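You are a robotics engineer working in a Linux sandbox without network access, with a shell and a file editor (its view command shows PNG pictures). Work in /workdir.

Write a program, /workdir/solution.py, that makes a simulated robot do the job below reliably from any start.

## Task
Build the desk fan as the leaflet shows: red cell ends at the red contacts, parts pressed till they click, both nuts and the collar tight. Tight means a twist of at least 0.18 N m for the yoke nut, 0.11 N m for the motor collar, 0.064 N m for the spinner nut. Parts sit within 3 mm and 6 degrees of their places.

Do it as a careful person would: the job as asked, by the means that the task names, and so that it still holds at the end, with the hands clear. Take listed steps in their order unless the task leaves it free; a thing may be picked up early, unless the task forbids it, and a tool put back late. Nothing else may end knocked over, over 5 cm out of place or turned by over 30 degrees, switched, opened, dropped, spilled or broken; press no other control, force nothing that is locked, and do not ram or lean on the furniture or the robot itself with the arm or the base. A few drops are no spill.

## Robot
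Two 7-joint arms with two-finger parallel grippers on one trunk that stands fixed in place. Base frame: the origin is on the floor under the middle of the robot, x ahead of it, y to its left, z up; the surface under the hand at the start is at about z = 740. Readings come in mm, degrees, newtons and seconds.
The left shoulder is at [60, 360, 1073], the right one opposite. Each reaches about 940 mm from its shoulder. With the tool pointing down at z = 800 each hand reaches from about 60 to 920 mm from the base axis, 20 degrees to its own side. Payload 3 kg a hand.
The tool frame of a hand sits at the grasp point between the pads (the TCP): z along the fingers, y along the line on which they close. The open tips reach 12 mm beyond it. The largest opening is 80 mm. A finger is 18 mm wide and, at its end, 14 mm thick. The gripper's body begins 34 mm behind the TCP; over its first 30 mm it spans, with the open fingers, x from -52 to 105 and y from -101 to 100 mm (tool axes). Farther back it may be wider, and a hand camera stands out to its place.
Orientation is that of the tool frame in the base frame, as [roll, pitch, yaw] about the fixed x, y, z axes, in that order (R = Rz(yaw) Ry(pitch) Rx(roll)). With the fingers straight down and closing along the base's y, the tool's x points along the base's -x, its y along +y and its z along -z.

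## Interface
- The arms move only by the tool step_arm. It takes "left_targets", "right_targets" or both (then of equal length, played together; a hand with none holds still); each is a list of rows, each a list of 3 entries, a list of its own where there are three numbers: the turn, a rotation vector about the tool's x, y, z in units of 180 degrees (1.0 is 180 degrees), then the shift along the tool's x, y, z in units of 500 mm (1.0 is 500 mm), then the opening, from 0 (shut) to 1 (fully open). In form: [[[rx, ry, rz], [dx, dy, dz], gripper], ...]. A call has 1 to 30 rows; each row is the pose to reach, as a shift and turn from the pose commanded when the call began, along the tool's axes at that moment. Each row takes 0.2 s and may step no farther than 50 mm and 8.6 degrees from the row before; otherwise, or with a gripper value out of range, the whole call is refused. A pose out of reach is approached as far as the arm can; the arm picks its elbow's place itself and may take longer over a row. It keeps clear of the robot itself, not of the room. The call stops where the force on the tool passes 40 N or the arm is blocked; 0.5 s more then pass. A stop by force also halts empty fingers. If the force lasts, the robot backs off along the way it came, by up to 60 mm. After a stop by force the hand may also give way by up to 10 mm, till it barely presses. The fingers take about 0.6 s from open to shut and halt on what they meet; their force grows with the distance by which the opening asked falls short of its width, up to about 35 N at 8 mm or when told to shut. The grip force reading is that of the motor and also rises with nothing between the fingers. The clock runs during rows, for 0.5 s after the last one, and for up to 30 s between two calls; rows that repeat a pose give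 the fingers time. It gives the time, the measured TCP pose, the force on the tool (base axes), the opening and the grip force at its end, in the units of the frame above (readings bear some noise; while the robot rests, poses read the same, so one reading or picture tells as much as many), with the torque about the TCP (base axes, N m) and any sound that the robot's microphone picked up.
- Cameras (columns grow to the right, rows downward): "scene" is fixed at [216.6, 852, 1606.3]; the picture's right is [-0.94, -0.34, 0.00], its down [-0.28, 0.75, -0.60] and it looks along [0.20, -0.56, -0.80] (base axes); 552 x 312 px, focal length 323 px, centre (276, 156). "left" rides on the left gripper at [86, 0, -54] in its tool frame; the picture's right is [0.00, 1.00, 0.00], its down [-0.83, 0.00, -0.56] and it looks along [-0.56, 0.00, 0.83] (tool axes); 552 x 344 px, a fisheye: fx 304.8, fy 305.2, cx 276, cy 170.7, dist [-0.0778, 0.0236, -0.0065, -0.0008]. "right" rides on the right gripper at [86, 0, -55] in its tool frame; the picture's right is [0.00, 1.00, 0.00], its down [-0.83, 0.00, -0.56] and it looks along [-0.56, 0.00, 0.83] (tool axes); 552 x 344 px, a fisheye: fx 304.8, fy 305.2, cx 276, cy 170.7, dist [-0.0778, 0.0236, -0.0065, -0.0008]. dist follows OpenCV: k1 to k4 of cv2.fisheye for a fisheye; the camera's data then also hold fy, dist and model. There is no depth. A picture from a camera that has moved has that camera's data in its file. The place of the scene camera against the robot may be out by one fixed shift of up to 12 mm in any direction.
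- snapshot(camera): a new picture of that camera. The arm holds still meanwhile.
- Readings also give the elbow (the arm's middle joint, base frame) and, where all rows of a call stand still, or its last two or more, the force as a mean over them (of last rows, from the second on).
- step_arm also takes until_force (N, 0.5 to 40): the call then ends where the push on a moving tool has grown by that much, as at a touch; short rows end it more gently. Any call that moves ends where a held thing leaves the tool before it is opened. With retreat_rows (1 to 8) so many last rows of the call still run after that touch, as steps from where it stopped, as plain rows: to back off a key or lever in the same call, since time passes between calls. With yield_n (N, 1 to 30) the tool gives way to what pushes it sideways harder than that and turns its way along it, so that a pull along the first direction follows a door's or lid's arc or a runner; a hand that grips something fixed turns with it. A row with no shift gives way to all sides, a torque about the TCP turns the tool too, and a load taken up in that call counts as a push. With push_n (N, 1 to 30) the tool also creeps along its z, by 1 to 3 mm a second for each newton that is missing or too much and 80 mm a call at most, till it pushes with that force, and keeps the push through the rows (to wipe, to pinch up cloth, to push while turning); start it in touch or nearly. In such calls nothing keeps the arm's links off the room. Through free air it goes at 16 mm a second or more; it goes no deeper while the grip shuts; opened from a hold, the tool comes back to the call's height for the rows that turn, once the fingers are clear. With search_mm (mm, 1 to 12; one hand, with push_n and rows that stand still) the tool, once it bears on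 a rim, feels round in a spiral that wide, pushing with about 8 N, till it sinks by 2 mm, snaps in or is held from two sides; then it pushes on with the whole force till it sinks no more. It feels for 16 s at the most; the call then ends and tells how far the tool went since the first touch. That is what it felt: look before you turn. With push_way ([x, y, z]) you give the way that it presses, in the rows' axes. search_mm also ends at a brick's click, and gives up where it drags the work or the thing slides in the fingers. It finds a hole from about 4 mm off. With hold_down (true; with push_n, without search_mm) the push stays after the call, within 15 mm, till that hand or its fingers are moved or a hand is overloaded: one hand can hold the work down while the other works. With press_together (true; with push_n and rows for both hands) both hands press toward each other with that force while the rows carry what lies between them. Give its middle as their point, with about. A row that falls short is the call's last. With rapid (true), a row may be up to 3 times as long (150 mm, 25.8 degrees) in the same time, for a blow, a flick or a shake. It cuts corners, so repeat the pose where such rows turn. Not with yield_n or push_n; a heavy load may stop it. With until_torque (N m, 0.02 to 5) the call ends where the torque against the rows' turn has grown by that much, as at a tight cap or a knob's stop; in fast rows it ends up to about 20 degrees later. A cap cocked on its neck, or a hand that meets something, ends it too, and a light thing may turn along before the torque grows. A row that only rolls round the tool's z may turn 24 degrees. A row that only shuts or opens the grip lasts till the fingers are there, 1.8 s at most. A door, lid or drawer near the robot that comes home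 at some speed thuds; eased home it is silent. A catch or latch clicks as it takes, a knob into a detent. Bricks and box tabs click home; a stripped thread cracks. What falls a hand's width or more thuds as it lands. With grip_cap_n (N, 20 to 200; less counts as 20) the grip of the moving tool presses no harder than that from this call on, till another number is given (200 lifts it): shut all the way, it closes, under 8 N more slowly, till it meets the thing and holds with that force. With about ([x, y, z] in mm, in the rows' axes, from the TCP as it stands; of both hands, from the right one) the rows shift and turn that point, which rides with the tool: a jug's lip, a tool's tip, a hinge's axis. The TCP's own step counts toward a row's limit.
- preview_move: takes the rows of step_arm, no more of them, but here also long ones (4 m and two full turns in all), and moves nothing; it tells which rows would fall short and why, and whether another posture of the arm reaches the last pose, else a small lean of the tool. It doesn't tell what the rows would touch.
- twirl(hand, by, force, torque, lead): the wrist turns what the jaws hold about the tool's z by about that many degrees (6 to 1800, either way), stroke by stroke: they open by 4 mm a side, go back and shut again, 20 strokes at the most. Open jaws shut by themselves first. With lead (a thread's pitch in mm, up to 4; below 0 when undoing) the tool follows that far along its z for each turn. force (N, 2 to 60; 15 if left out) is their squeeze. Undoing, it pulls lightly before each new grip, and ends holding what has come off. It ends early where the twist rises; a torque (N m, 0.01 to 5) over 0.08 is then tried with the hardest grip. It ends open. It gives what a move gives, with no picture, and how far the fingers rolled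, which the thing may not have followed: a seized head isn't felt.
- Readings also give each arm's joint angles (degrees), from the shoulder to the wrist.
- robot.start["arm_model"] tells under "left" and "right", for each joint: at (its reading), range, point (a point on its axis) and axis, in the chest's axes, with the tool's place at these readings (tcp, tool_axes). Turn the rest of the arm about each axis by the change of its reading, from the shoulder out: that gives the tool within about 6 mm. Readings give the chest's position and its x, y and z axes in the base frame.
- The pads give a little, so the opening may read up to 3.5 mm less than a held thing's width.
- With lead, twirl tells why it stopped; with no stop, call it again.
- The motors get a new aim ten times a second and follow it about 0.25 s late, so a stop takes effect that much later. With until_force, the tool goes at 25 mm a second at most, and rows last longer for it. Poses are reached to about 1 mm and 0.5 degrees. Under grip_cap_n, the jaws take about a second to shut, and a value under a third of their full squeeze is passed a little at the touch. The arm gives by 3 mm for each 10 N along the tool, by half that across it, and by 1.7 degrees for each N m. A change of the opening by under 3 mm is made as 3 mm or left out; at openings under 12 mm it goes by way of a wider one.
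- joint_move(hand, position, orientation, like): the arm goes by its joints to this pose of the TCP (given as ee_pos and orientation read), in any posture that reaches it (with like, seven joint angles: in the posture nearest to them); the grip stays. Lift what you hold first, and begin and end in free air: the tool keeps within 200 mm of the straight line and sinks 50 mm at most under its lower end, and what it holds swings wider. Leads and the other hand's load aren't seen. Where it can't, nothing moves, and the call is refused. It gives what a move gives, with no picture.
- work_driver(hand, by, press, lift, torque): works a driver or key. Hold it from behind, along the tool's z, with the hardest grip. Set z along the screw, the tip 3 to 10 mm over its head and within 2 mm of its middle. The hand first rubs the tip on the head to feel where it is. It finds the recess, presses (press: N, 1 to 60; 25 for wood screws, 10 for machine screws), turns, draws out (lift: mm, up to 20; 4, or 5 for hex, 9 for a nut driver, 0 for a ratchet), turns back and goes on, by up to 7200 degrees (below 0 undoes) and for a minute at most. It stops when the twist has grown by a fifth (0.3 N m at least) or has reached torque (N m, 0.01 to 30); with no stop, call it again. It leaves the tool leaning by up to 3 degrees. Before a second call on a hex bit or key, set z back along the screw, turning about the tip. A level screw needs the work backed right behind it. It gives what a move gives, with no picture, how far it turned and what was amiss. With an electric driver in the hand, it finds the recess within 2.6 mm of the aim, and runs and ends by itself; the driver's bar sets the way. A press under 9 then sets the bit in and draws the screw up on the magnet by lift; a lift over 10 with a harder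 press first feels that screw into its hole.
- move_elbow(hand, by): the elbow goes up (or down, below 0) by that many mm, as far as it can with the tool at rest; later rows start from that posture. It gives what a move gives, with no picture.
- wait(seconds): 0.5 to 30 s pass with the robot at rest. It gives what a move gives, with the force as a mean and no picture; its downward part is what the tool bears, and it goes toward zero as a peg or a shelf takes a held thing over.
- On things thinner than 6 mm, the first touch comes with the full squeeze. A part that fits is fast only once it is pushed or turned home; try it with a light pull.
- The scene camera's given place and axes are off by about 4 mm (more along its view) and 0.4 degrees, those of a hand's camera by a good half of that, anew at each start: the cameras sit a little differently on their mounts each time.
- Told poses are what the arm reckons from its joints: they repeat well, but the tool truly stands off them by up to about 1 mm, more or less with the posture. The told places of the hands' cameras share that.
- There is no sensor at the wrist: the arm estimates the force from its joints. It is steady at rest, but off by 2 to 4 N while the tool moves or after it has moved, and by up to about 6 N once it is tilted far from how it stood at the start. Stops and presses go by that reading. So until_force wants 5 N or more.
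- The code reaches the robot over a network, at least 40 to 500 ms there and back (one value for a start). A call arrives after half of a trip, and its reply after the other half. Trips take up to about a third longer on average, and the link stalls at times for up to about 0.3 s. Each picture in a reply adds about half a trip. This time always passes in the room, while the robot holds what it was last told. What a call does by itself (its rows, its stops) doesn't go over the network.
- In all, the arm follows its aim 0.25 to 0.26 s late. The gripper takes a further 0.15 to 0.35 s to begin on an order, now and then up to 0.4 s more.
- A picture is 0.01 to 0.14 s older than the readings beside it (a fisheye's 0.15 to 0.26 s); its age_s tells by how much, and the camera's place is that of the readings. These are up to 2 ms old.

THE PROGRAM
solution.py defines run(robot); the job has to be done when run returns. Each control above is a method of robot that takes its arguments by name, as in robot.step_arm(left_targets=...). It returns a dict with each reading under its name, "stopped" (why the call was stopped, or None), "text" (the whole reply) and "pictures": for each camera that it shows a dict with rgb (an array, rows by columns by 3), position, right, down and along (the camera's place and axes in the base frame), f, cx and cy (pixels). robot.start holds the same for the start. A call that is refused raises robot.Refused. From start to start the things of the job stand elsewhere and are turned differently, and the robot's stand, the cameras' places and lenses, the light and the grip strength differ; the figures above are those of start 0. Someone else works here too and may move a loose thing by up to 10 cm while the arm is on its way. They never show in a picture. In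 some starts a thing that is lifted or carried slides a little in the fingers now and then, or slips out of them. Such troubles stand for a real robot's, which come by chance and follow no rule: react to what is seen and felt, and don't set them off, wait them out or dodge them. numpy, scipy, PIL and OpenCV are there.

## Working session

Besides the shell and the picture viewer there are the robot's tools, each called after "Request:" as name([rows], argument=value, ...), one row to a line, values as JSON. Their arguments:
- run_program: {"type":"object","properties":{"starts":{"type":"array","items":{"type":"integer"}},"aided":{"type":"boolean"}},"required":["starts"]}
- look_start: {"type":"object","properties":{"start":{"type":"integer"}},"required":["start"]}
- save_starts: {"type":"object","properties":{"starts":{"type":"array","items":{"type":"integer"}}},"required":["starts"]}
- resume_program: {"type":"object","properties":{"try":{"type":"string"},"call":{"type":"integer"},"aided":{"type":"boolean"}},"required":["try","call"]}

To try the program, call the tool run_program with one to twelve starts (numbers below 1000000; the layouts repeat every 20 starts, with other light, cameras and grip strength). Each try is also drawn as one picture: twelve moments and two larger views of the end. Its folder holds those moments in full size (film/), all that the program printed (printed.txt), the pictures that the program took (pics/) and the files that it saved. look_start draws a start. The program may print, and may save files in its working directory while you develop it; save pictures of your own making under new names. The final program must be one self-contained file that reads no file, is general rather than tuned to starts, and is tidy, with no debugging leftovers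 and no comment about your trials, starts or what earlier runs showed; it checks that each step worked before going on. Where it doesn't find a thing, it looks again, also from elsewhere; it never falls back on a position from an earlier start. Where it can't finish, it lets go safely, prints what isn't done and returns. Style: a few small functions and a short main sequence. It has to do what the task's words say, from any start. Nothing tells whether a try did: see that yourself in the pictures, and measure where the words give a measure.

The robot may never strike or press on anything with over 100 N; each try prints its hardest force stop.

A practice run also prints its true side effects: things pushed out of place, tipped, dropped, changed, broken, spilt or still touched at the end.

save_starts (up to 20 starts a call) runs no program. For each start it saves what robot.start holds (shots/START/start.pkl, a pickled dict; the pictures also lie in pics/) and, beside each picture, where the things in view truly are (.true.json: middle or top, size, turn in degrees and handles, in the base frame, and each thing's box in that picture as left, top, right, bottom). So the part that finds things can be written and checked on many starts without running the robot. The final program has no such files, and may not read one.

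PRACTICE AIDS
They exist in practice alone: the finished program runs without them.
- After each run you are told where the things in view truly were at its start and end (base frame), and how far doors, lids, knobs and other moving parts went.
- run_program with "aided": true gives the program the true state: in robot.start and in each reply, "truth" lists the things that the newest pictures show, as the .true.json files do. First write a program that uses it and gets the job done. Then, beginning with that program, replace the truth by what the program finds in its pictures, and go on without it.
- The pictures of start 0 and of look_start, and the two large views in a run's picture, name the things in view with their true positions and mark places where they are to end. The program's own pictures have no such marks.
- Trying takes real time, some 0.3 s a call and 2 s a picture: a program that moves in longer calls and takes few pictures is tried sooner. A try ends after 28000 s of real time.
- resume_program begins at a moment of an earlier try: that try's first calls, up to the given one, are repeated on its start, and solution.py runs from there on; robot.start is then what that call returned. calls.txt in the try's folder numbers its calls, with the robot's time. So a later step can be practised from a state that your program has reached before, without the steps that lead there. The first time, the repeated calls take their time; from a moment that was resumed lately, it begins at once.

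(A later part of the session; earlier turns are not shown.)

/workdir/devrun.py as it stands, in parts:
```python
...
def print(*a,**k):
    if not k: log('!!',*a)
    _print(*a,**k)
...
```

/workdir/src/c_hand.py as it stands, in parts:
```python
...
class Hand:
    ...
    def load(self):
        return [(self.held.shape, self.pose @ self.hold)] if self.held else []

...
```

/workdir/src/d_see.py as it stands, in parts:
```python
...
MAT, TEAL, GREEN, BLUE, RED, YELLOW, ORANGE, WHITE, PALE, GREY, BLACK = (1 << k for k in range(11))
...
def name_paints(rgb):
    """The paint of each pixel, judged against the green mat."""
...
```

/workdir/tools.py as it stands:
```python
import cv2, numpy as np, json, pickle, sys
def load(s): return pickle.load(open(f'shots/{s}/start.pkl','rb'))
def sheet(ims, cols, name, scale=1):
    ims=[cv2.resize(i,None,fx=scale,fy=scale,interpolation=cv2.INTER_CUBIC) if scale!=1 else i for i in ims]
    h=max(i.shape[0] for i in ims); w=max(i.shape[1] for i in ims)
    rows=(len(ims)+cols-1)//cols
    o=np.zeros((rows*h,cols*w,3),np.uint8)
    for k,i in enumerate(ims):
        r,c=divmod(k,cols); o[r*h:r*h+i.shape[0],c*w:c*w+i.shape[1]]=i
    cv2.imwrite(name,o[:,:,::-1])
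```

Request:
run_program(starts=[146,147,148,149,150,151,152,153,154,155])

```text
start 146: the program ran to its end; ended at 2746 s after 1250 calls; force stops 0; side effects: none; picture: runs/048_start146/film.png
truly, at the start (base frame, mm): desk fan foot middle [507.0, 186.0, 769.0], turned 4.0 degrees; steel weight middle [534.0, 633.0, 750.0], turned 33.0 degrees; teal yoke middle [318.0, 576.0, 789.0], turned 136.0 degrees; teal rotor middle [351.0, -26.0, 752.0], turned -86.0 degrees; green cell middle [340.0, 213.0, 754.0], turned -51.0 degrees; green cell middle [367.0, 178.0, 754.0], turned -51.0 degrees; control board middle [270.0, -148.0, 746.0], turned 121.0 degrees; foot cover middle [293.0, 345.0, 755.0], turned -86.0 degrees; teal button middle [321.0, 123.0, 745.0], turned -60.0 degrees; speed knob middle [244.0, 171.0, 746.0], turned 63.0 degrees; yoke nut middle [335.0, -178.0, 749.0], turned -169.0 degrees; fan drum middle [506.0, 375.0, 774.0], turned 16.0 degrees; pivot cap middle [578.0, 6.0, 747.0], turned -148.0 degrees; pivot cap middle [443.0, -334.0, 747.0], turned 85.0 degrees; fan motor middle [500.0, -74.0, 756.0], turned -175.0 degrees; motor collar middle [488.0, -225.0, 750.0], turned 63.0 degrees
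truly, at the end (base frame, mm): desk fan foot middle [510.0, 178.0, 769.0], turned -63.0 degrees; teal yoke middle [510.0, 178.0, 819.0], turned 115.0 degrees; teal rotor middle [513.0, 180.0, 855.0], turned -61.0 degrees; foot cover middle [510.0, 178.0, 767.0], turned -64.0 degrees; fan drum middle [510.0, 178.0, 840.0], turned -65.0 degrees; pivot cap middle [476.0, 253.0, 866.0], turned 115.0 degrees; pivot cap middle [545.0, 104.0, 866.0], turned -65.0 degrees; motor collar middle [510.0, 178.0, 830.0], turned 58.0 degrees; fan guard middle [510.0, 178.0, 882.0], turned -81.0 degrees; hub cap middle [510.0, 178.0, 893.0], turned -135.0 degrees; cell cradle middle [290.0, -930.0, 744.0], turned -90.0 degrees
Setback: the knob is not where it should be

start 147: the program ran to its end; ended at 2627 s after 1340 calls; force stops 0; side effects: none; picture: runs/048_start147/film.png
truly, at the start (base frame, mm): desk fan foot middle [623.0, 126.0, 769.0], turned -176.0 degrees; steel weight middle [495.0, 572.0, 750.0], turned -138.0 degrees; teal yoke middle [643.0, 564.0, 789.0], turned 14.0 degrees; teal rotor middle [467.0, -74.0, 752.0], turned 6.0 degrees; green cell middle [413.0, 225.0, 754.0], turned -93.0 degrees; green cell middle [411.0, 181.0, 754.0], turned -93.0 degrees; control board middle [458.0, 105.0, 746.0], turned 176.0 degrees; foot cover middle [445.0, 373.0, 755.0], turned -86.0 degrees; teal button middle [469.0, 144.0, 745.0], turned -39.0 degrees; speed knob middle [394.0, 83.0, 746.0], turned -66.0 degrees; yoke nut middle [579.0, -199.0, 749.0], turned 55.0 degrees; fan drum middle [638.0, 348.0, 774.0], turned -97.0 degrees; pivot cap middle [758.0, -190.0, 747.0], turned -72.0 degrees; pivot cap middle [757.0, -293.0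, 747.0], turned -178.0 degrees; fan motor middle [661.0, -201.0, 756.0], turned -70.0 degrees; motor collar middle [535.0, -320.0, 750.0], turned -140.0 degrees
truly, at the end (base frame, mm): teal yoke middle [622.0, 110.0, 819.0], turned -71.0 degrees; teal rotor middle [621.0, 113.0, 855.0], turned 13.0 degrees; foot cover middle [622.0, 110.0, 767.0], turned 111.0 degrees; fan drum middle [622.0, 110.0, 840.0], turned -71.0 degrees; pivot cap middle [649.0, 32.0, 866.0], turned 109.0 degrees; pivot cap middle [595.0, 187.0, 866.0], turned 109.0 degrees; motor collar middle [622.0, 110.0, 830.0], turned 179.0 degrees; fan guard middle [622.0, 110.0, 882.0], turned -113.0 degrees; hub cap middle [621.0, 110.0, 894.0], turned 70.0 degrees
Setback: not found: spinner nut
Setback: the motor slipped out of the fingers
Setback: the motor slipped out of the fingers

start 148: the program ran to its end; ended at 2584 s after 1295 calls; force stops 0; side effects: none; picture: runs/048_start148/film.png
truly, at the start (base frame, mm): desk fan foot middle [661.0, 115.0, 769.0], turned -64.0 degrees; steel weight middle [483.0, 551.0, 750.0], turned -30.0 degrees; teal yoke middle [758.0, 567.0, 789.0], turned -46.0 degrees; teal rotor middle [443.0, -56.0, 752.0], turned -100.0 degrees; green cell middle [481.0, 211.0, 754.0], turned -97.0 degrees; green cell middle [475.0, 168.0, 754.0], turned -97.0 degrees; control board middle [395.0, 63.0, 746.0], turned -44.0 degrees; foot cover middle [469.0, 362.0, 755.0], turned -93.0 degrees; teal button middle [548.0, -101.0, 745.0], turned 72.0 degrees; speed knob middle [541.0, 75.0, 746.0], turned 108.0 degrees; yoke nut middle [555.0, -203.0, 749.0], turned -177.0 degrees; fan drum middle [668.0, 362.0, 774.0],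 turned -88.0 degrees; pivot cap middle [630.0, -312.0, 747.0], turned 84.0 degrees; pivot cap middle [504.0, -297.0, 747.0], turned 103.0 degrees; fan motor middle [831.0, -173.0, 756.0], turned -125.0 degrees; motor collar middle [666.0, -240.0, 750.0], turned 98.0 degrees
truly, at the end (base frame, mm): teal yoke middle [671.0, 112.0, 819.0], turned 168.0 degrees; teal rotor middle [668.0, 111.0, 855.0], turned 113.0 degrees; foot cover middle [671.0, 112.0, 767.0], turned 169.0 degrees; fan drum middle [671.0, 112.0, 840.0], turned 168.0 degrees; pivot cap middle [591.0, 129.0, 866.0], turned 167.0 degrees; pivot cap middle [751.0, 95.0, 866.0], turned 168.0 degrees; motor collar middle [671.0, 112.0, 830.0], turned -49.0 degrees; fan guard middle [671.0, 112.0, 882.0], turned -87.0 degrees; hub cap middle [671.0, 112.0, 893.0], turned -64.0 degrees
Setback: the fingers missed the badge

start 149: the program ran to its end; ended at 2471 s after 1253 calls; force stops 0; side effects: none; picture: runs/048_start149/film.png
truly, at the start (base frame, mm): desk fan foot middle [517.0, 248.0, 769.0], turned 174.0 degrees; steel weight middle [355.0, 576.0, 750.0], turned -66.0 degrees; teal yoke middle [419.0, 659.0, 789.0], turned 177.0 degrees; teal rotor middle [386.0, 34.0, 752.0], turned -90.0 degrees; green cell middle [344.0, 326.0, 754.0], turned -91.0 degrees; green cell middle [343.0, 282.0, 754.0], turned -91.0 degrees; control board middle [310.0, 194.0, 746.0], turned 32.0 degrees; foot cover middle [377.0, 448.0, 755.0], turned -101.0 degrees; teal button middle [431.0, 138.0, 745.0], turned 74.0 degrees; speed knob middle [364.0, -174.0, 746.0], turned -61.0 degrees; yoke nut middle [398.0, -109.0, 749.0], turned -88.0 degrees; fan drum middle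 [569.0, 441.0, 774.0], turned -89.0 degrees; pivot cap middle [663.0, -26.0, 747.0], turned 158.0 degrees; pivot cap middle [380.0, 200.0, 747.0], turned 7.0 degrees; fan motor middle [549.0, -206.0, 756.0], turned 62.0 degrees; motor collar middle [597.0, -100.0, 750.0], turned -124.0 degrees
truly, at the end (base frame, mm): desk fan foot middle [523.0, 256.0, 769.0], turned 78.0 degrees; teal yoke middle [523.0, 256.0, 819.0], turned 77.0 degrees; teal rotor middle [527.0, 257.0, 855.0], turned -73.0 degrees; foot cover middle [523.0, 256.0, 767.0], turned 78.0 degrees; fan drum middle [523.0, 256.0, 840.0], turned -103.0 degrees; pivot cap middle [542.0, 336.0, 866.0], turned -103.0 degrees; pivot cap middle [505.0, 176.0, 866.0], turned 77.0 degrees; motor collar middle [523.0, 256.0, 830.0], turned -167.0 degrees; fan guard middle [523.0, 256.0, 882.0], turned 16.0 degrees; hub cap middle [523.0, 256.0, 893.0], turned 115.0 degrees; cell cradle middle [340.0, -880.0, 744.0], turned -90.0 degrees
Setback: the cap is not where it should be

start 150: the program ran to its end; ended at 2790 s after 1339 calls; force stops 0; side effects: none; picture: runs/048_start150/film.png
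truly, at the start (base frame, mm): desk fan foot middle [461.0, 177.0, 769.0], turned -106.0 degrees; steel weight middle [281.0, 523.0, 750.0], turned -80.0 degrees; teal yoke middle [462.0, 635.0, 789.0], turned 158.0 degrees; teal rotor middle [288.0, -4.0, 752.0], turned 95.0 degrees; green cell middle [293.0, 268.0, 754.0], turned -87.0 degrees; green cell middle [295.0, 224.0, 754.0], turned -87.0 degrees; control board middle [301.0, 136.0, 746.0], turned -73.0 degrees; foot cover middle [297.0, 393.0, 755.0], turned -106.0 degrees; teal button middle [599.0, 275.0, 745.0], turned -53.0 degrees; speed knob middle [587.0, 182.0, 746.0], turned 61.0 degrees; yoke nut middle [307.0, -114.0, 749.0], turned -52.0 degrees; fan drum middle [517.0, 390.0, 774.0], turned 173.0 degrees; pivot cap middle [509.0, -319.0, 747.0], turned -46.0 degrees; pivot cap middle [676.0, -60.0, 747.0], turned 56.0 degrees; fan motor middle [394.0, -205.0, 756.0], turned 139.0 degrees; motor collar middle [493.0, -174.0, 750.0], turned -88.0 degrees
truly, at the end (base frame, mm): desk fan foot middle [499.0, 227.0, 769.0], turned 172.0 degrees; teal yoke middle [499.0, 227.0, 819.0], turned -8.0 degrees; teal rotor middle [496.0, 225.0, 855.0], turned 136.0 degrees; foot cover middle [499.0, 227.0, 767.0], turned 172.0 degrees; yoke nut middle [499.0, 227.0, 791.0], turned -126.0 degrees; fan drum middle [499.0, 227.0, 840.0], turned -8.0 degrees; pivot cap middle [418.0, 239.0, 866.0], turned -8.0 degrees; pivot cap middle [580.0, 215.0, 866.0], turned 172.0 degrees; motor collar middle [499.0, 227.0, 830.0], turned -97.0 degrees; fan guard middle [499.0, 227.0, 882.0], turned -73.0 degrees; hub cap middle [499.0, 227.0, 894.0], turned 85.0 degrees; cell cradle middle [290.0, -930.0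, 744.0], turned -90.0 degrees
Setback: the foot is not where it should be
Setback: the cover slipped out of the fingers

start 151: the program ran to its end; ended at 2694 s after 1402 calls; force stops 0; side effects: none; picture: runs/048_start151/film.png
truly, at the start (base frame, mm): desk fan foot middle [416.0, 151.0, 769.0], turned -77.0 degrees; steel weight middle [529.0, 469.0, 750.0], turned 80.0 degrees; teal yoke middle [372.0, 568.0, 789.0], turned 47.0 degrees; teal rotor middle [334.0, -28.0, 752.0], turned -94.0 degrees; green cell middle [251.0, 169.0, 754.0], turned -93.0 degrees; green cell middle [249.0, 125.0, 754.0], turned -93.0 degrees; control board middle [237.0, 29.0, 746.0], turned 74.0 degrees; foot cover middle [309.0, 366.0, 755.0], turned -10.0 degrees; teal button middle [529.0, 105.0, 745.0], turned 78.0 degrees; speed knob middle [346.0, -251.0, 746.0], turned -38.0 degrees; yoke nut middle [359.0, -192.0, 749.0], turned 151.0 degrees; fan drum middle [494.0, 338.0, 774.0], turned -93.0 degrees; pivot cap middle [236.0, -53.0, 747.0], turned 43.0 degrees; pivot cap middle [500.0, -365.0, 747.0], turned 177.0 degrees; fan motor middle [261.0, -342.0, 756.0], turned -153.0 degrees; motor collar middle [503.0, -202.0, 750.0], turned -93.0 degrees
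truly, at the end (base frame, mm): teal yoke middle [688.0, 422.0, 819.0], turned -173.0 degrees; teal rotor middle [690.0, 425.0, 855.0], turned -22.0 degrees; foot cover middle [688.0, 422.0, 767.0], turned -173.0 degrees; fan drum middle [688.0, 422.0, 840.0], turned -173.0 degrees; pivot cap middle [770.0, 432.0, 866.0], turned 6.0 degrees; pivot cap middle [607.0, 412.0, 866.0], turned 7.0 degrees; motor collar middle [688.0, 422.0, 830.0], turned -86.0 degrees; fan guard middle [688.0, 422.0, 882.0], turned -23.0 degrees; hub cap middle [688.0, 422.0, 893.0], turned -115.0 degrees
Setback: the foot is not where it should be
Setback: the weight slipped out of the fingers

start 152: the program ran to its end; ended at 2926 s after 1494 calls; force stops 0; side effects: none; picture: runs/048_start152/film.png
truly, at the start (base frame, mm): desk fan foot middle [503.0, 230.0, 769.0], turned -86.0 degrees; steel weight middle [346.0, 638.0, 750.0], turned -43.0 degrees; teal yoke middle [596.0, 677.0, 789.0], turned -94.0 degrees; teal rotor middle [369.0, 47.0, 752.0], turned -97.0 degrees; green cell middle [319.0, 323.0, 754.0], turned -103.0 degrees; green cell middle [309.0, 281.0, 754.0], turned -103.0 degrees; control board middle [349.0, -208.0, 746.0], turned -14.0 degrees; foot cover middle [367.0, 498.0, 755.0], turned -114.0 degrees; teal button middle [441.0, 347.0, 745.0], turned -170.0 degrees; speed knob middle [364.0, 196.0, 746.0], turned -90.0 degrees; yoke nut middle [433.0, -76.0, 749.0], turned -86.0 degrees; fan drum middle [567.0, 439.0, 774.0], turned 100.0 degrees; pivot cap middle [421.0, -133.0, 747.0], turned 64.0 degrees; pivot cap middle [640.0, -127.0, 747.0], turned -178.0 degrees; fan motor middle [714.0, -126.0, 756.0], turned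 -25.0 degrees; motor collar middle [543.0, -58.0, 750.0], turned -108.0 degrees
truly, at the end (base frame, mm): teal yoke middle [506.0, 244.0, 819.0], turned 111.0 degrees; teal rotor middle [509.0, 243.0, 855.0], turned -105.0 degrees; foot cover middle [506.0, 244.0, 767.0], turned 110.0 degrees; fan drum middle [506.0, 244.0, 840.0], turned -69.0 degrees; pivot cap middle [536.0, 167.0, 866.0], turned 112.0 degrees; pivot cap middle [476.0, 320.0, 866.0], turned 111.0 degrees; motor collar middle [506.0, 244.0, 830.0], turned 153.0 degrees; fan guard middle [506.0, 244.0, 882.0], turned -93.0 degrees; hub cap middle [506.0, 244.0, 894.0], turned 90.0 degrees; cell cradle middle [340.0, -880.0, 744.0], turned -90.0 degrees
Setback: the board slipped out of the fingers
Setback: the cap is not where it should be
Setback: the motor is not where it should be
Setback: the motor slipped out of the fingers
Setback: the collar is tight before it is down

start 153: the program ran to its end; ended at 3000 s after 1390 calls; force stops 0; side effects: none; picture: runs/048_start153/film.png
truly, at the start (base frame, mm): desk fan foot middle [594.0, 274.0, 769.0], turned -99.0 degrees; steel weight middle [577.0, 728.0, 750.0], turned 133.0 degrees; teal yoke middle [558.0, 639.0, 789.0], turned 9.0 degrees; teal rotor middle [428.0, 85.0, 752.0], turned -90.0 degrees; green cell middle [359.0, 294.0, 754.0], turned -95.0 degrees; green cell middle [355.0, 251.0, 754.0], turned -95.0 degrees; control board middle [335.0, 152.0, 746.0], turned -76.0 degrees; foot cover middle [390.0, 507.0, 755.0], turned -94.0 degrees; teal button middle [485.0, 244.0, 745.0], turned -95.0 degrees; speed knob middle [397.0, -95.0, 746.0], turned 14.0 degrees; yoke nut middle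 [478.0, -89.0, 749.0], turned -147.0 degrees; fan drum middle [590.0, 479.0, 774.0], turned -98.0 degrees; pivot cap middle [421.0, -23.0, 747.0], turned 94.0 degrees; pivot cap middle [406.0, -187.0, 747.0], turned 86.0 degrees; fan motor middle [675.0, -86.0, 756.0], turned 21.0 degrees; motor collar middle [562.0, -109.0, 750.0], turned 87.0 degrees
truly, at the end (base frame, mm): desk fan foot middle [614.0, 288.0, 769.0], turned 169.0 degrees; teal yoke middle [614.0, 288.0, 819.0], turned 170.0 degrees; teal rotor middle [617.0, 286.0, 855.0], turned -115.0 degrees; foot cover middle [614.0, 288.0, 767.0], turned 169.0 degrees; fan drum middle [614.0, 288.0, 840.0], turned 170.0 degrees; pivot cap middle [533.0, 302.0, 866.0], turned 170.0 degrees; pivot cap middle [695.0, 273.0, 866.0], turned 171.0 degrees; motor collar middle [614.0, 288.0, 830.0], turned 77.0 degrees; fan guard middle [614.0, 288.0, 882.0], turned -105.0 degrees; hub cap middle [614.0, 288.0, 893.0], turned 159.0 degrees; cell cradle middle [390.0, -830.0, 744.0], turned -90.0 degrees
Setback: the cell does not go in
Setback: the cell slipped out of the fingers
Setback: the motor slipped out of the fingers

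start 154: the program ran to its end; ended at 2697 s after 1241 calls; force stops 0; side effects: none; picture: runs/048_start154/film.png
truly, at the start (base frame, mm): desk fan foot middle [609.0, 132.0, 769.0], turned -92.0 degrees; steel weight middle [487.0, 511.0, 750.0], turned 30.0 degrees; teal yoke middle [605.0, 576.0, 789.0], turned -100.0 degrees; teal rotor middle [490.0, -52.0, 752.0], turned -89.0 degrees; green cell middle [449.0, 187.0, 754.0], turned -86.0 degrees; green cell middle [453.0, 143.0, 754.0], turned -86.0 degrees; control board middle [437.0, 60.0, 746.0], turned -50.0 degrees; foot cover middle [466.0, 377.0, 755.0], turned 167.0 degrees; teal button middle [518.0, 241.0, 745.0], turned -152.0 degrees; speed knob middle [394.0, 229.0, 746.0], turned -87.0 degrees; yoke nut middle [515.0, -199.0, 749.0], turned -92.0 degrees; fan drum middle [667.0, 335.0, 774.0], turned -3.0 degrees; pivot cap middle [707.0, -276.0, 747.0], turned 178.0 degrees; pivot cap middle [772.0, -222.0, 747.0], turned -136.0 degrees; fan motor middle [448.0, -208.0, 756.0], turned -72.0 degrees; motor collar middle [597.0, -204.0, 750.0], turned -93.0 degrees
truly, at the end (base frame, mm): teal yoke middle [619.0, 133.0, 819.0], turned -171.0 degrees; teal rotor middle [622.0, 132.0, 855.0], turned -110.0 degrees; foot cover middle [619.0, 133.0, 767.0], turned -172.0 degrees; speed knob middle [594.0, 175.0, 777.0], turned -168.0 degrees; fan drum middle [619.0, 133.0, 840.0], turned -171.0 degrees; pivot cap middle [700.0, 146.0, 866.0], turned 10.0 degrees; pivot cap middle [538.0, 120.0, 866.0], turned 9.0 degrees; motor collar middle [619.0, 133.0, 830.0], turned -84.0 degrees; fan guard middle [619.0, 133.0, 882.0], turned -80.0 degrees; hub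 cap middle [619.0, 133.0, 894.0], turned -130.0 degrees
Setback: the cell slipped out of the fingers

start 155: the program ran to its end; ended at 2864 s after 1340 calls; force stops 0; side effects: none; picture: runs/048_start155/film.png
truly, at the start (base frame, mm): desk fan foot middle [458.0, 132.0, 769.0], turned 133.0 degrees; steel weight middle [279.0, 443.0, 750.0], turned -61.0 degrees; teal yoke middle [334.0, 576.0, 789.0], turned 105.0 degrees; teal rotor middle [314.0, -73.0, 752.0], turned -107.0 degrees; green cell middle [306.0, 225.0, 754.0], turned -85.0 degrees; green cell middle [309.0, 181.0, 754.0], turned -85.0 degrees; control board middle [239.0, 49.0, 746.0], turned 78.0 degrees; foot cover middle [320.0, 335.0, 755.0], turned -90.0 degrees; speed knob middle [289.0, 66.0, 746.0], turned 105.0 degrees; yoke nut middle [368.0, -200.0, 749.0], turned -96.0 degrees; fan drum middle [542.0, 561.0, 774.0], turned -123.0 degrees; pivot cap middle [719.0, -67.0, 747.0], turned 143.0 degrees; pivot cap middle [602.0, -118.0, 747.0], turned 94.0 degrees; fan motor middle [599.0, -262.0, 756.0], turned 114.0 degrees; motor collar middle [469.0, -188.0, 750.0], turned -76.0 degrees; spinner nut middle [277.0, -219.0, 746.0], turned 175.0 degrees
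truly, at the end (base frame, mm): desk fan foot middle [464.0, 137.0, 769.0], turned 24.0 degrees; teal yoke middle [464.0, 137.0, 819.0], turned -157.0 degrees; teal rotor middle [467.0, 135.0, 855.0], turned -128.0 degrees; foot cover middle [464.0, 137.0, 767.0], turned 24.0 degrees; fan drum middle [464.0, 137.0, 840.0], turned 23.0 degrees; pivot cap middle [388.0, 104.0, 866.0], turned 22.0 degrees; pivot cap middle [539.0, 169.0, 866.0], turned -157.0 degrees; motor collar middle [464.0, 137.0, 830.0], turned -143.0 degrees; fan guard middle [464.0, 137.0, 882.0], turned -70.0 degrees; hub cap middle [464.0, 137.0, 893.0], turned 164.0 degrees
Setback: the cover is not where it should be
```

```bash
cd /workdir && ls runs/048_start152 runs/048_start152/film | head -40; ls runs/048_start152/pics | wc -l; sed -n '1,3p;400,404p' runs/048_start152/calls.txt | cut -c1-400; grep -c snap runs/048_start152/calls.txt; cat rep.py | head -30
```

```text
runs/048_start152:
calls.txt
film
film.png
pics
printed.txt
solution.py

runs/048_start152/film:
00_0s.png
01_82s.png
02_145s.png
03_305s.png
04_475s.png
05_728s.png
06_1009s.png
07_1310s.png
08_1613s.png
09_1989s.png
10_2449s.png
11_2926s.png
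756
1 3.5 s step_arm
2 6.7 s step_arm
3 6.7 s snapshot
400 732.2 s snapshot
401 733.5 s step_arm
402 733.5 s snapshot
403 734.3 s step_arm
404 736.3 s step_arm
375
# replay helpers for runs of the clean file: pictures from pics/, mounts and tool offset from a dev run of the same start
from dev import *
import json
def clean_views(run,ref):
    d=glob.glob(f'runs/{run}')[0];M,F=pickle.load(open(f'runs/{ref}/meta.pkl','rb'));off={};mount={}
    for n in sorted(M):
        m=M[n];told=shift(*m['position']);told[:3,:3]=Rotation.from_matrix(np.array([m[k] for k in('right','down','along')]).T).as_matrix()
        off[m['side']]=inv(told)@m['tool'];mount[m['side']]=m['mount']
    out={}
    for f in sorted(glob.glob(d+'/pics/*.json')):
        n,side=os.path.basename(f)[:-5].split('_')[:2]
        if side=='scene' or int(n)==0 or 'true' in f: continue
        m=json.load(open(f));told=shift(*m['position']);told[:3,:3]=Rotation.from_matrix(np.array([m[k] for k in('right','down','along')]).T).as_matrix()
        out[int(n)]=dict(m,tool=told@off[side],width=80.,side=side,mount=mount[side],file=f[:-5]+'.png')
    return out,M
def view(m): return View(dict(m,rgb=cv2.imread(m['file'])[:,:,::-1]),m['mount'])
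def surveys(P):
    ns=[n for n in sorted(P) if abs(P[n]['tool'][2,3]-1050)<4];groups=[]
    for n in ns:
        if groups and n-groups[-1][-1]<7 and not (P[n]['side']=='right' and P[groups[-1][-1]]['side']=='left'): groups[-1].append(n)
        else: groups.append([n])
    return [g for g in groups if len(g)>8]
if __name__=='__main__':
    P,M=clean_views(sys.argv[1],sys.argv[2]);G=surveys(P);print([(g[0],g[-1]) for g in G]);ing={n for g in G for n in g}
    print(' '.join(f"{n}{P[n]['side'][0]}({P[n]['tool'][0,3]:.0f},{P[n]['tool'][1,3]:.0f},{P[n]['tool'][2,3]:.0f})" for n in sorted(P) if n not in ing and n>int(sys.argv[3]) and n<int(sys.argv[4])))
```

View /workdir/runs/048_start152/film.png

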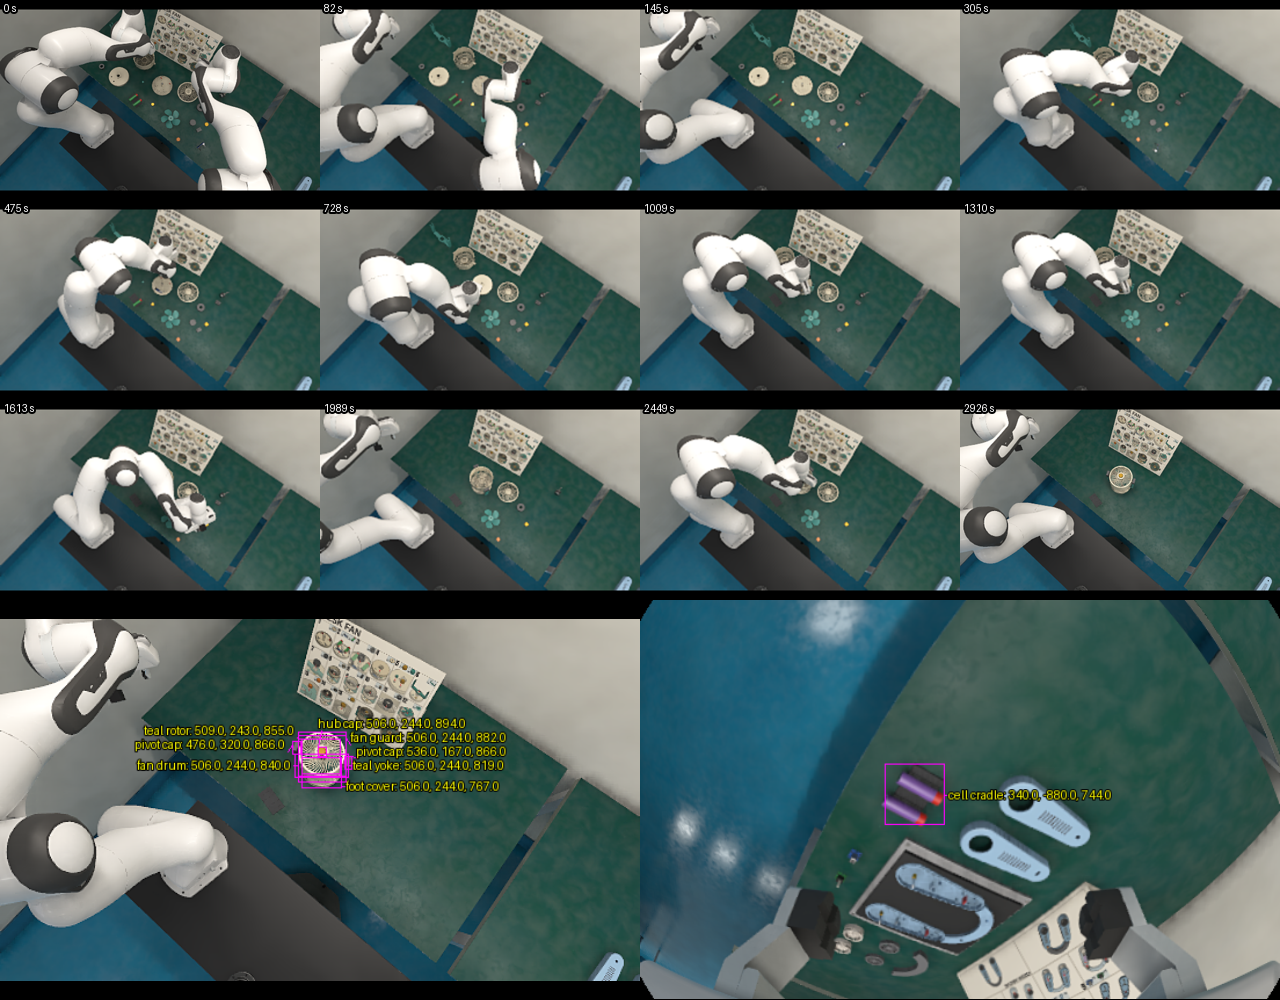

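```bash
cd /workdir && export OMP_NUM_THREADS=1 && cat > audit.py <<'E'
# audit.py RUN : pictures of the hidden stages of clean runs
from dev import *
import json
rows=[]
for d in sorted(glob.glob(f'runs/{sys.argv[1]}_*')):
    fs=sorted(glob.glob(d+'/pics/*_left.json'),key=lambda f:int(os.path.basename(f).split('_')[0]));L=[]
    for f in fs:
        m=json.load(open(f));p,a=np.array(m['position']),np.array(m['along']);L.append((int(os.path.basename(f).split('_')[0]),f[:-5]+'.png',p,a))
    # pairs of pictures 185 mm from one point = the looks at the fan after each part
    pairs=[(u,v,u[2]+185*u[3]) for u,v in zip(L,L[1:]) if np.linalg.norm(u[2]+185*u[3]-v[2]-185*v[3])<4 and np.linalg.norm(u[2]-v[2])>30]
    def green(u):
        pm=name_paints(cv2.GaussianBlur(cv2.imread(u[1])[:,:,::-1].astype(np.float32),(0,0),.7))[70:270,176:376];return (pm==GREEN).sum()
    low=[q for q in pairs if q[2][2]<785];cells=[q for q in low if green(q[0])>1200][-1]
    yk=[q for q in pairs if 818<q[2][2]<834][-1];last=pairs[-1]
    top=[q for q in pairs if 840<q[2][2]<last[2][2]-5][-1]
    crop=lambda u,h:cv2.resize(cv2.imread(u[1])[172-h:172+h,276-h:276+h],(280,280),interpolation=cv2.INTER_AREA)
    ims=[crop(cells[0],130),crop(yk[0],130),crop(top[0],130),crop(last[0],150)]
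    cv2.putText(ims[0],d[-3:],(3,18),0,.7,(0,255,255),2);rows.append(np.hstack(ims));print(d,[round(q[2][2]) for q in pairs])
for k in range(0,len(rows),5): cv2.imwrite(f'v/audit{k//5}.png',np.vstack(rows[k:k+5]))
E
python3 audit.py 048
```

```text
Traceback (most recent call last):
  File "/workdir/audit.py", line 14, in <module>
    yk=[q for q in pairs if 818<q[2][2]<834][-1];last=pairs[-1]
       ~~~~~~~~~~~~~~~~~~~~~~~~~~~~~~~~~~~~~^^^^
IndexError: list index out of range
```

```bash
cd /workdir && export OMP_NUM_THREADS=1 && sed -i 's/^    low=\[q/    print([round(q[2][2]) for q in pairs]);low=[q/' audit.py && python3 audit.py 048 2>&1 | head -3
```

```text
[759, 760, 760, 773, 774, 772, 773, 768, 772, 774, 773, 839, 840, 839, 849, 849, 853, 850, 852, 851, 756, 851, 858, 853, 866, 872]
Traceback (most recent call last):
  File "/workdir/audit.py", line 14, in <module>
```

```bash
cd /workdir && export OMP_NUM_THREADS=1 && sed -i 's/print(\[round(q\[2\]\[2\]) for q in pairs\]);low/low/; s/818<q\[2\]\[2\]<834/835<q[2][2]<843/; s/840<q\[2\]\[2\]<last\[2\]\[2\]-5/845<q[2][2]<861/' audit.py && python3 audit.py 048 2>&1 | cut -c1-200
```

```text
runs/048_start146 [759, 760, 760, 773, 774, 772, 773, 768, 772, 774, 773, 839, 840, 839, 849, 849, 853, 850, 852, 851, 756, 851, 858, 853, 866, 872]
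runs/048_start147 [759, 759, 760, 773, 771, 773, 773, 771, 772, 772, 840, 840, 839, 847, 850, 852, 851, 852, 851, 755, 852, 857, 852, 864, 872]
runs/048_start148 [759, 759, 760, 772, 774, 774, 773, 771, 772, 772, 838, 839, 837, 850, 850, 849, 851, 851, 850, 754, 852, 858, 851, 866, 872]
runs/048_start149 [759, 759, 760, 773, 773, 772, 773, 773, 774, 774, 839, 840, 839, 847, 849, 850, 850, 851, 851, 755, 851, 858, 852, 866, 873]
runs/048_start150 [760, 759, 759, 760, 760, 760, 773, 774, 732, 773, 773, 768, 767, 774, 774, 774, 840, 840, 840, 849, 852, 850, 850, 851, 851, 756, 851, 858, 852, 866, 874]
runs/048_start151 [759, 759, 760, 759, 760, 760, 773, 773, 771, 773, 767, 773, 773, 771, 840, 840, 839, 851, 853, 850, 852, 851, 850, 755, 851, 858, 851, 865, 872]
runs/048_start152 [759, 760, 759, 775, 774, 773, 773, 772, 774, 773, 839, 839, 839, 850, 851, 851, 851, 851, 851, 852, 756, 852, 858, 853, 866, 874]
runs/048_start153 [759, 760, 760, 774, 772, 773, 773, 771, 773, 774, 840, 840, 838, 850, 851, 851, 852, 851, 851, 755, 851, 858, 852, 867, 872]
runs/048_start154 [760, 759, 760, 773, 773, 774, 774, 771, 773, 773, 839, 840, 839, 849, 852, 849, 852, 851, 850, 755, 852, 858, 852, 864, 873]
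runs/048_start155 [759, 759, 759, 773, 774, 773, 773, 767, 773, 774, 774, 839, 840, 838, 849, 852, 851, 851, 851, 852, 756, 851, 858, 853, 865, 873]
```

View /workdir/v/audit0.png

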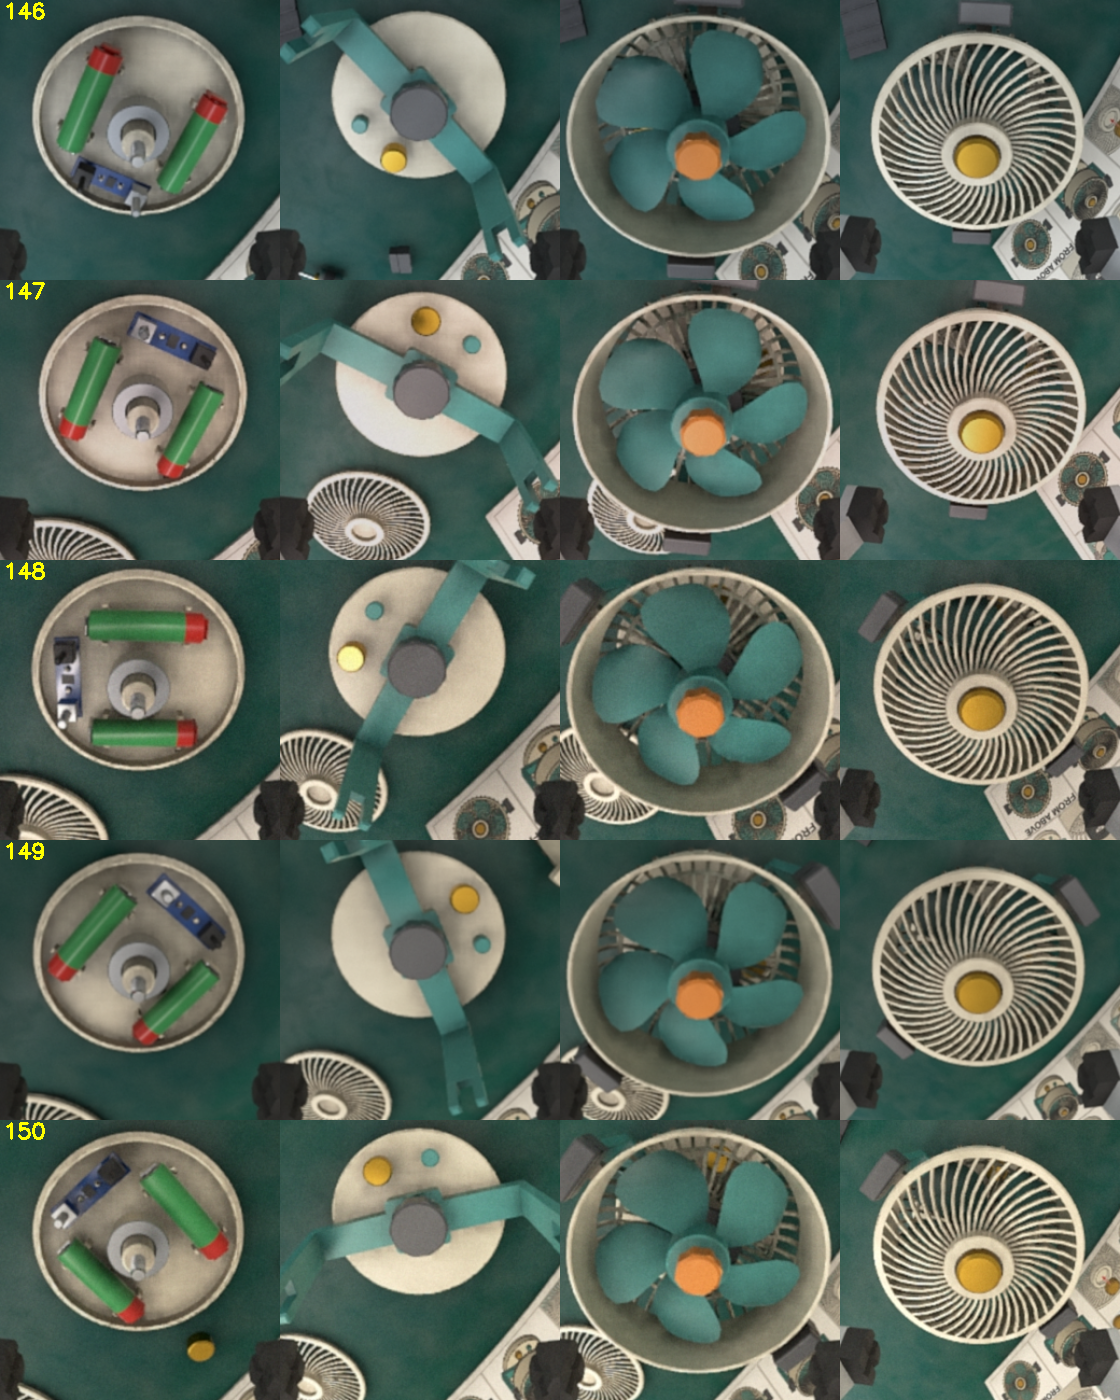

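View /workdir/v/audit1.png

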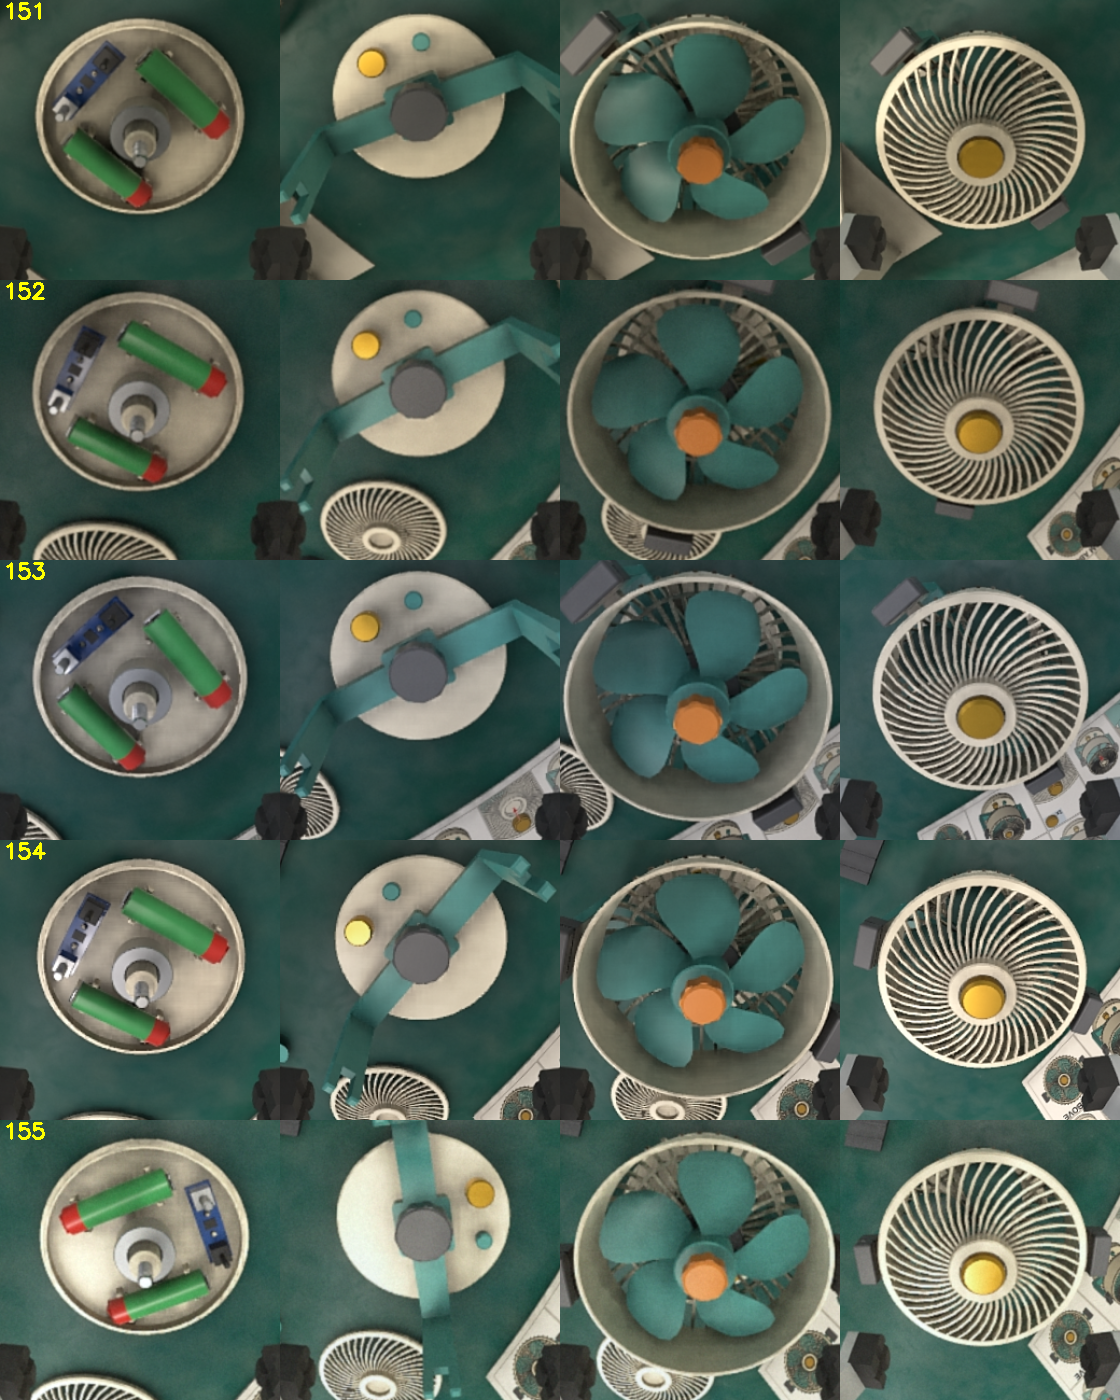

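```bash
cd /workdir && diff <(sed -n '/^def stroke_window/,/^def confirm/p' runs/045_start119/solution.py | grep -v 'log(') <(sed -n '/^def stroke_window/,/^def confirm/p' solution.py) && echo "same tightening code as logged run 045"; for r in 045_start119 045_start121; do echo $r; grep -E '^ +(stroke|height)|== state before (yoke nut|collar|spinner|drum|rotor|guard)' runs/$r/log.txt | awk '/== state/{ if(n){for(i=(n>6?n-5:1);i<=n;i++)print L[i]}; n=0; print; next}{L[++n]=$0}' | cut -c1-130; done
```

```text
same tightening code as logged run 045
045_start119
== state before yoke nut call 380 t 821.60
  stroke 1 26 Tz 0.43 0.26 z 0.40 [-3.6  2.  13.3] 39.90
  height -0.12 6.07 0.11 0
  stroke 1 26 Tz 0.42 0.25 z -1.10 [-0.8  0.3  8.3] 39.00
  height -0.12 6.14 7.43 1
  stroke 1 26 Tz 0.74 0.56 z -1.50 [ 0.  -2.2  7.2] 39.00
  height -0.04 6.21 8.83 2
== state before drum call 688 t 1577.00
== state before collar call 938 t 2133.10
  stroke 1 30.00 Tz 0.25 0.08 z 0.00 [ 0.9 -2.1  6.1] 50.40
  height 0.74 3.00 0.03 0
  stroke 1 26 Tz 0.57 0.40 z 0.50 [ 0.3 -1.3  5.5] 50.70
  height 0.86 3.07 24.89 1
  stroke 1 26 Tz 0.42 0.23 z -0.40 [-0.4 -0.6  7.6] 50.70
  height 1.23 3.14 25.69 2
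== state before rotor call 1037 t 2380.30
== state before spinner nut call 1066 t 2432.90
  stroke 1 60.00 Tz 0.32 0.20 z -0.10 [-3.2 -3.2  5.4] 22.50
  height 0.29 6.00 0.15 0
  stroke 1 26 Tz 0.54 0.42 z 0.60 [-0.5 -1.1  6.3] 22.20
  height 0.38 6.07 22.45 1
  stroke 1 26 Tz 0.66 0.53 z -1.30 [ 0.4 -2.   5.9] 22.50
  height 0.33 6.14 5.20 2
== state before guard call 1205 t 2803.90
== state before guard call 1241 t 2869.90
045_start121
== state before yoke nut call 395 t 831.60
  stroke 1 26 Tz 0.26 0.16 z -0.60 [-5.6 -1.4 10.6] 39.80
  height 0.76 6.07 0.04 0
  stroke 1 26 Tz 0.61 0.51 z 0.60 [-4.  -1.8 10.5] 39.40
  height 0.66 6.14 4.51 1
  stroke 1 26 Tz 0.62 0.52 z 0.10 [ 0.1 -1.4 11. ] 38.90
  height 0.55 6.21 22.71 2
== state before drum call 706 t 1599.80
== state before collar call 934 t 2079.60
  stroke 1 30.00 Tz 0.19 0.14 z -0.10 [-2.5 -1.   6.9] 50.10
  height 0.48 3.00 -0.09 0
  stroke 1 26 Tz 0.42 0.37 z -0.20 [-2.  -1.2  7.2] 50.70
  height 0.46 3.07 23.49 1
  stroke 1 26 Tz 0.30 0.24 z -0.40 [-2.3  1.2  4.2] 50.90
  height 0.38 3.14 25.27 2
== state before rotor call 1054 t 2387.40
== state before spinner nut call 1083 t 2441.50
  stroke 1 60.00 Tz 0.09 0.01 z 0.20 [-3.9 -1.1  8. ] 22.60
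  height 0.34 6.00 0.06 0
  stroke 1 26 Tz 0.33 0.25 z 0.20 [-1.7 -1.2  6.5] 22.20
  height 0.72 6.07 15.93 1
  stroke 1 26 Tz 0.36 0.27 z 0.50 [-0.5 -3.4  5.9] 22.40
  height 0.80 6.14 25.63 2
== state before guard call 1221 t 2816.80
```

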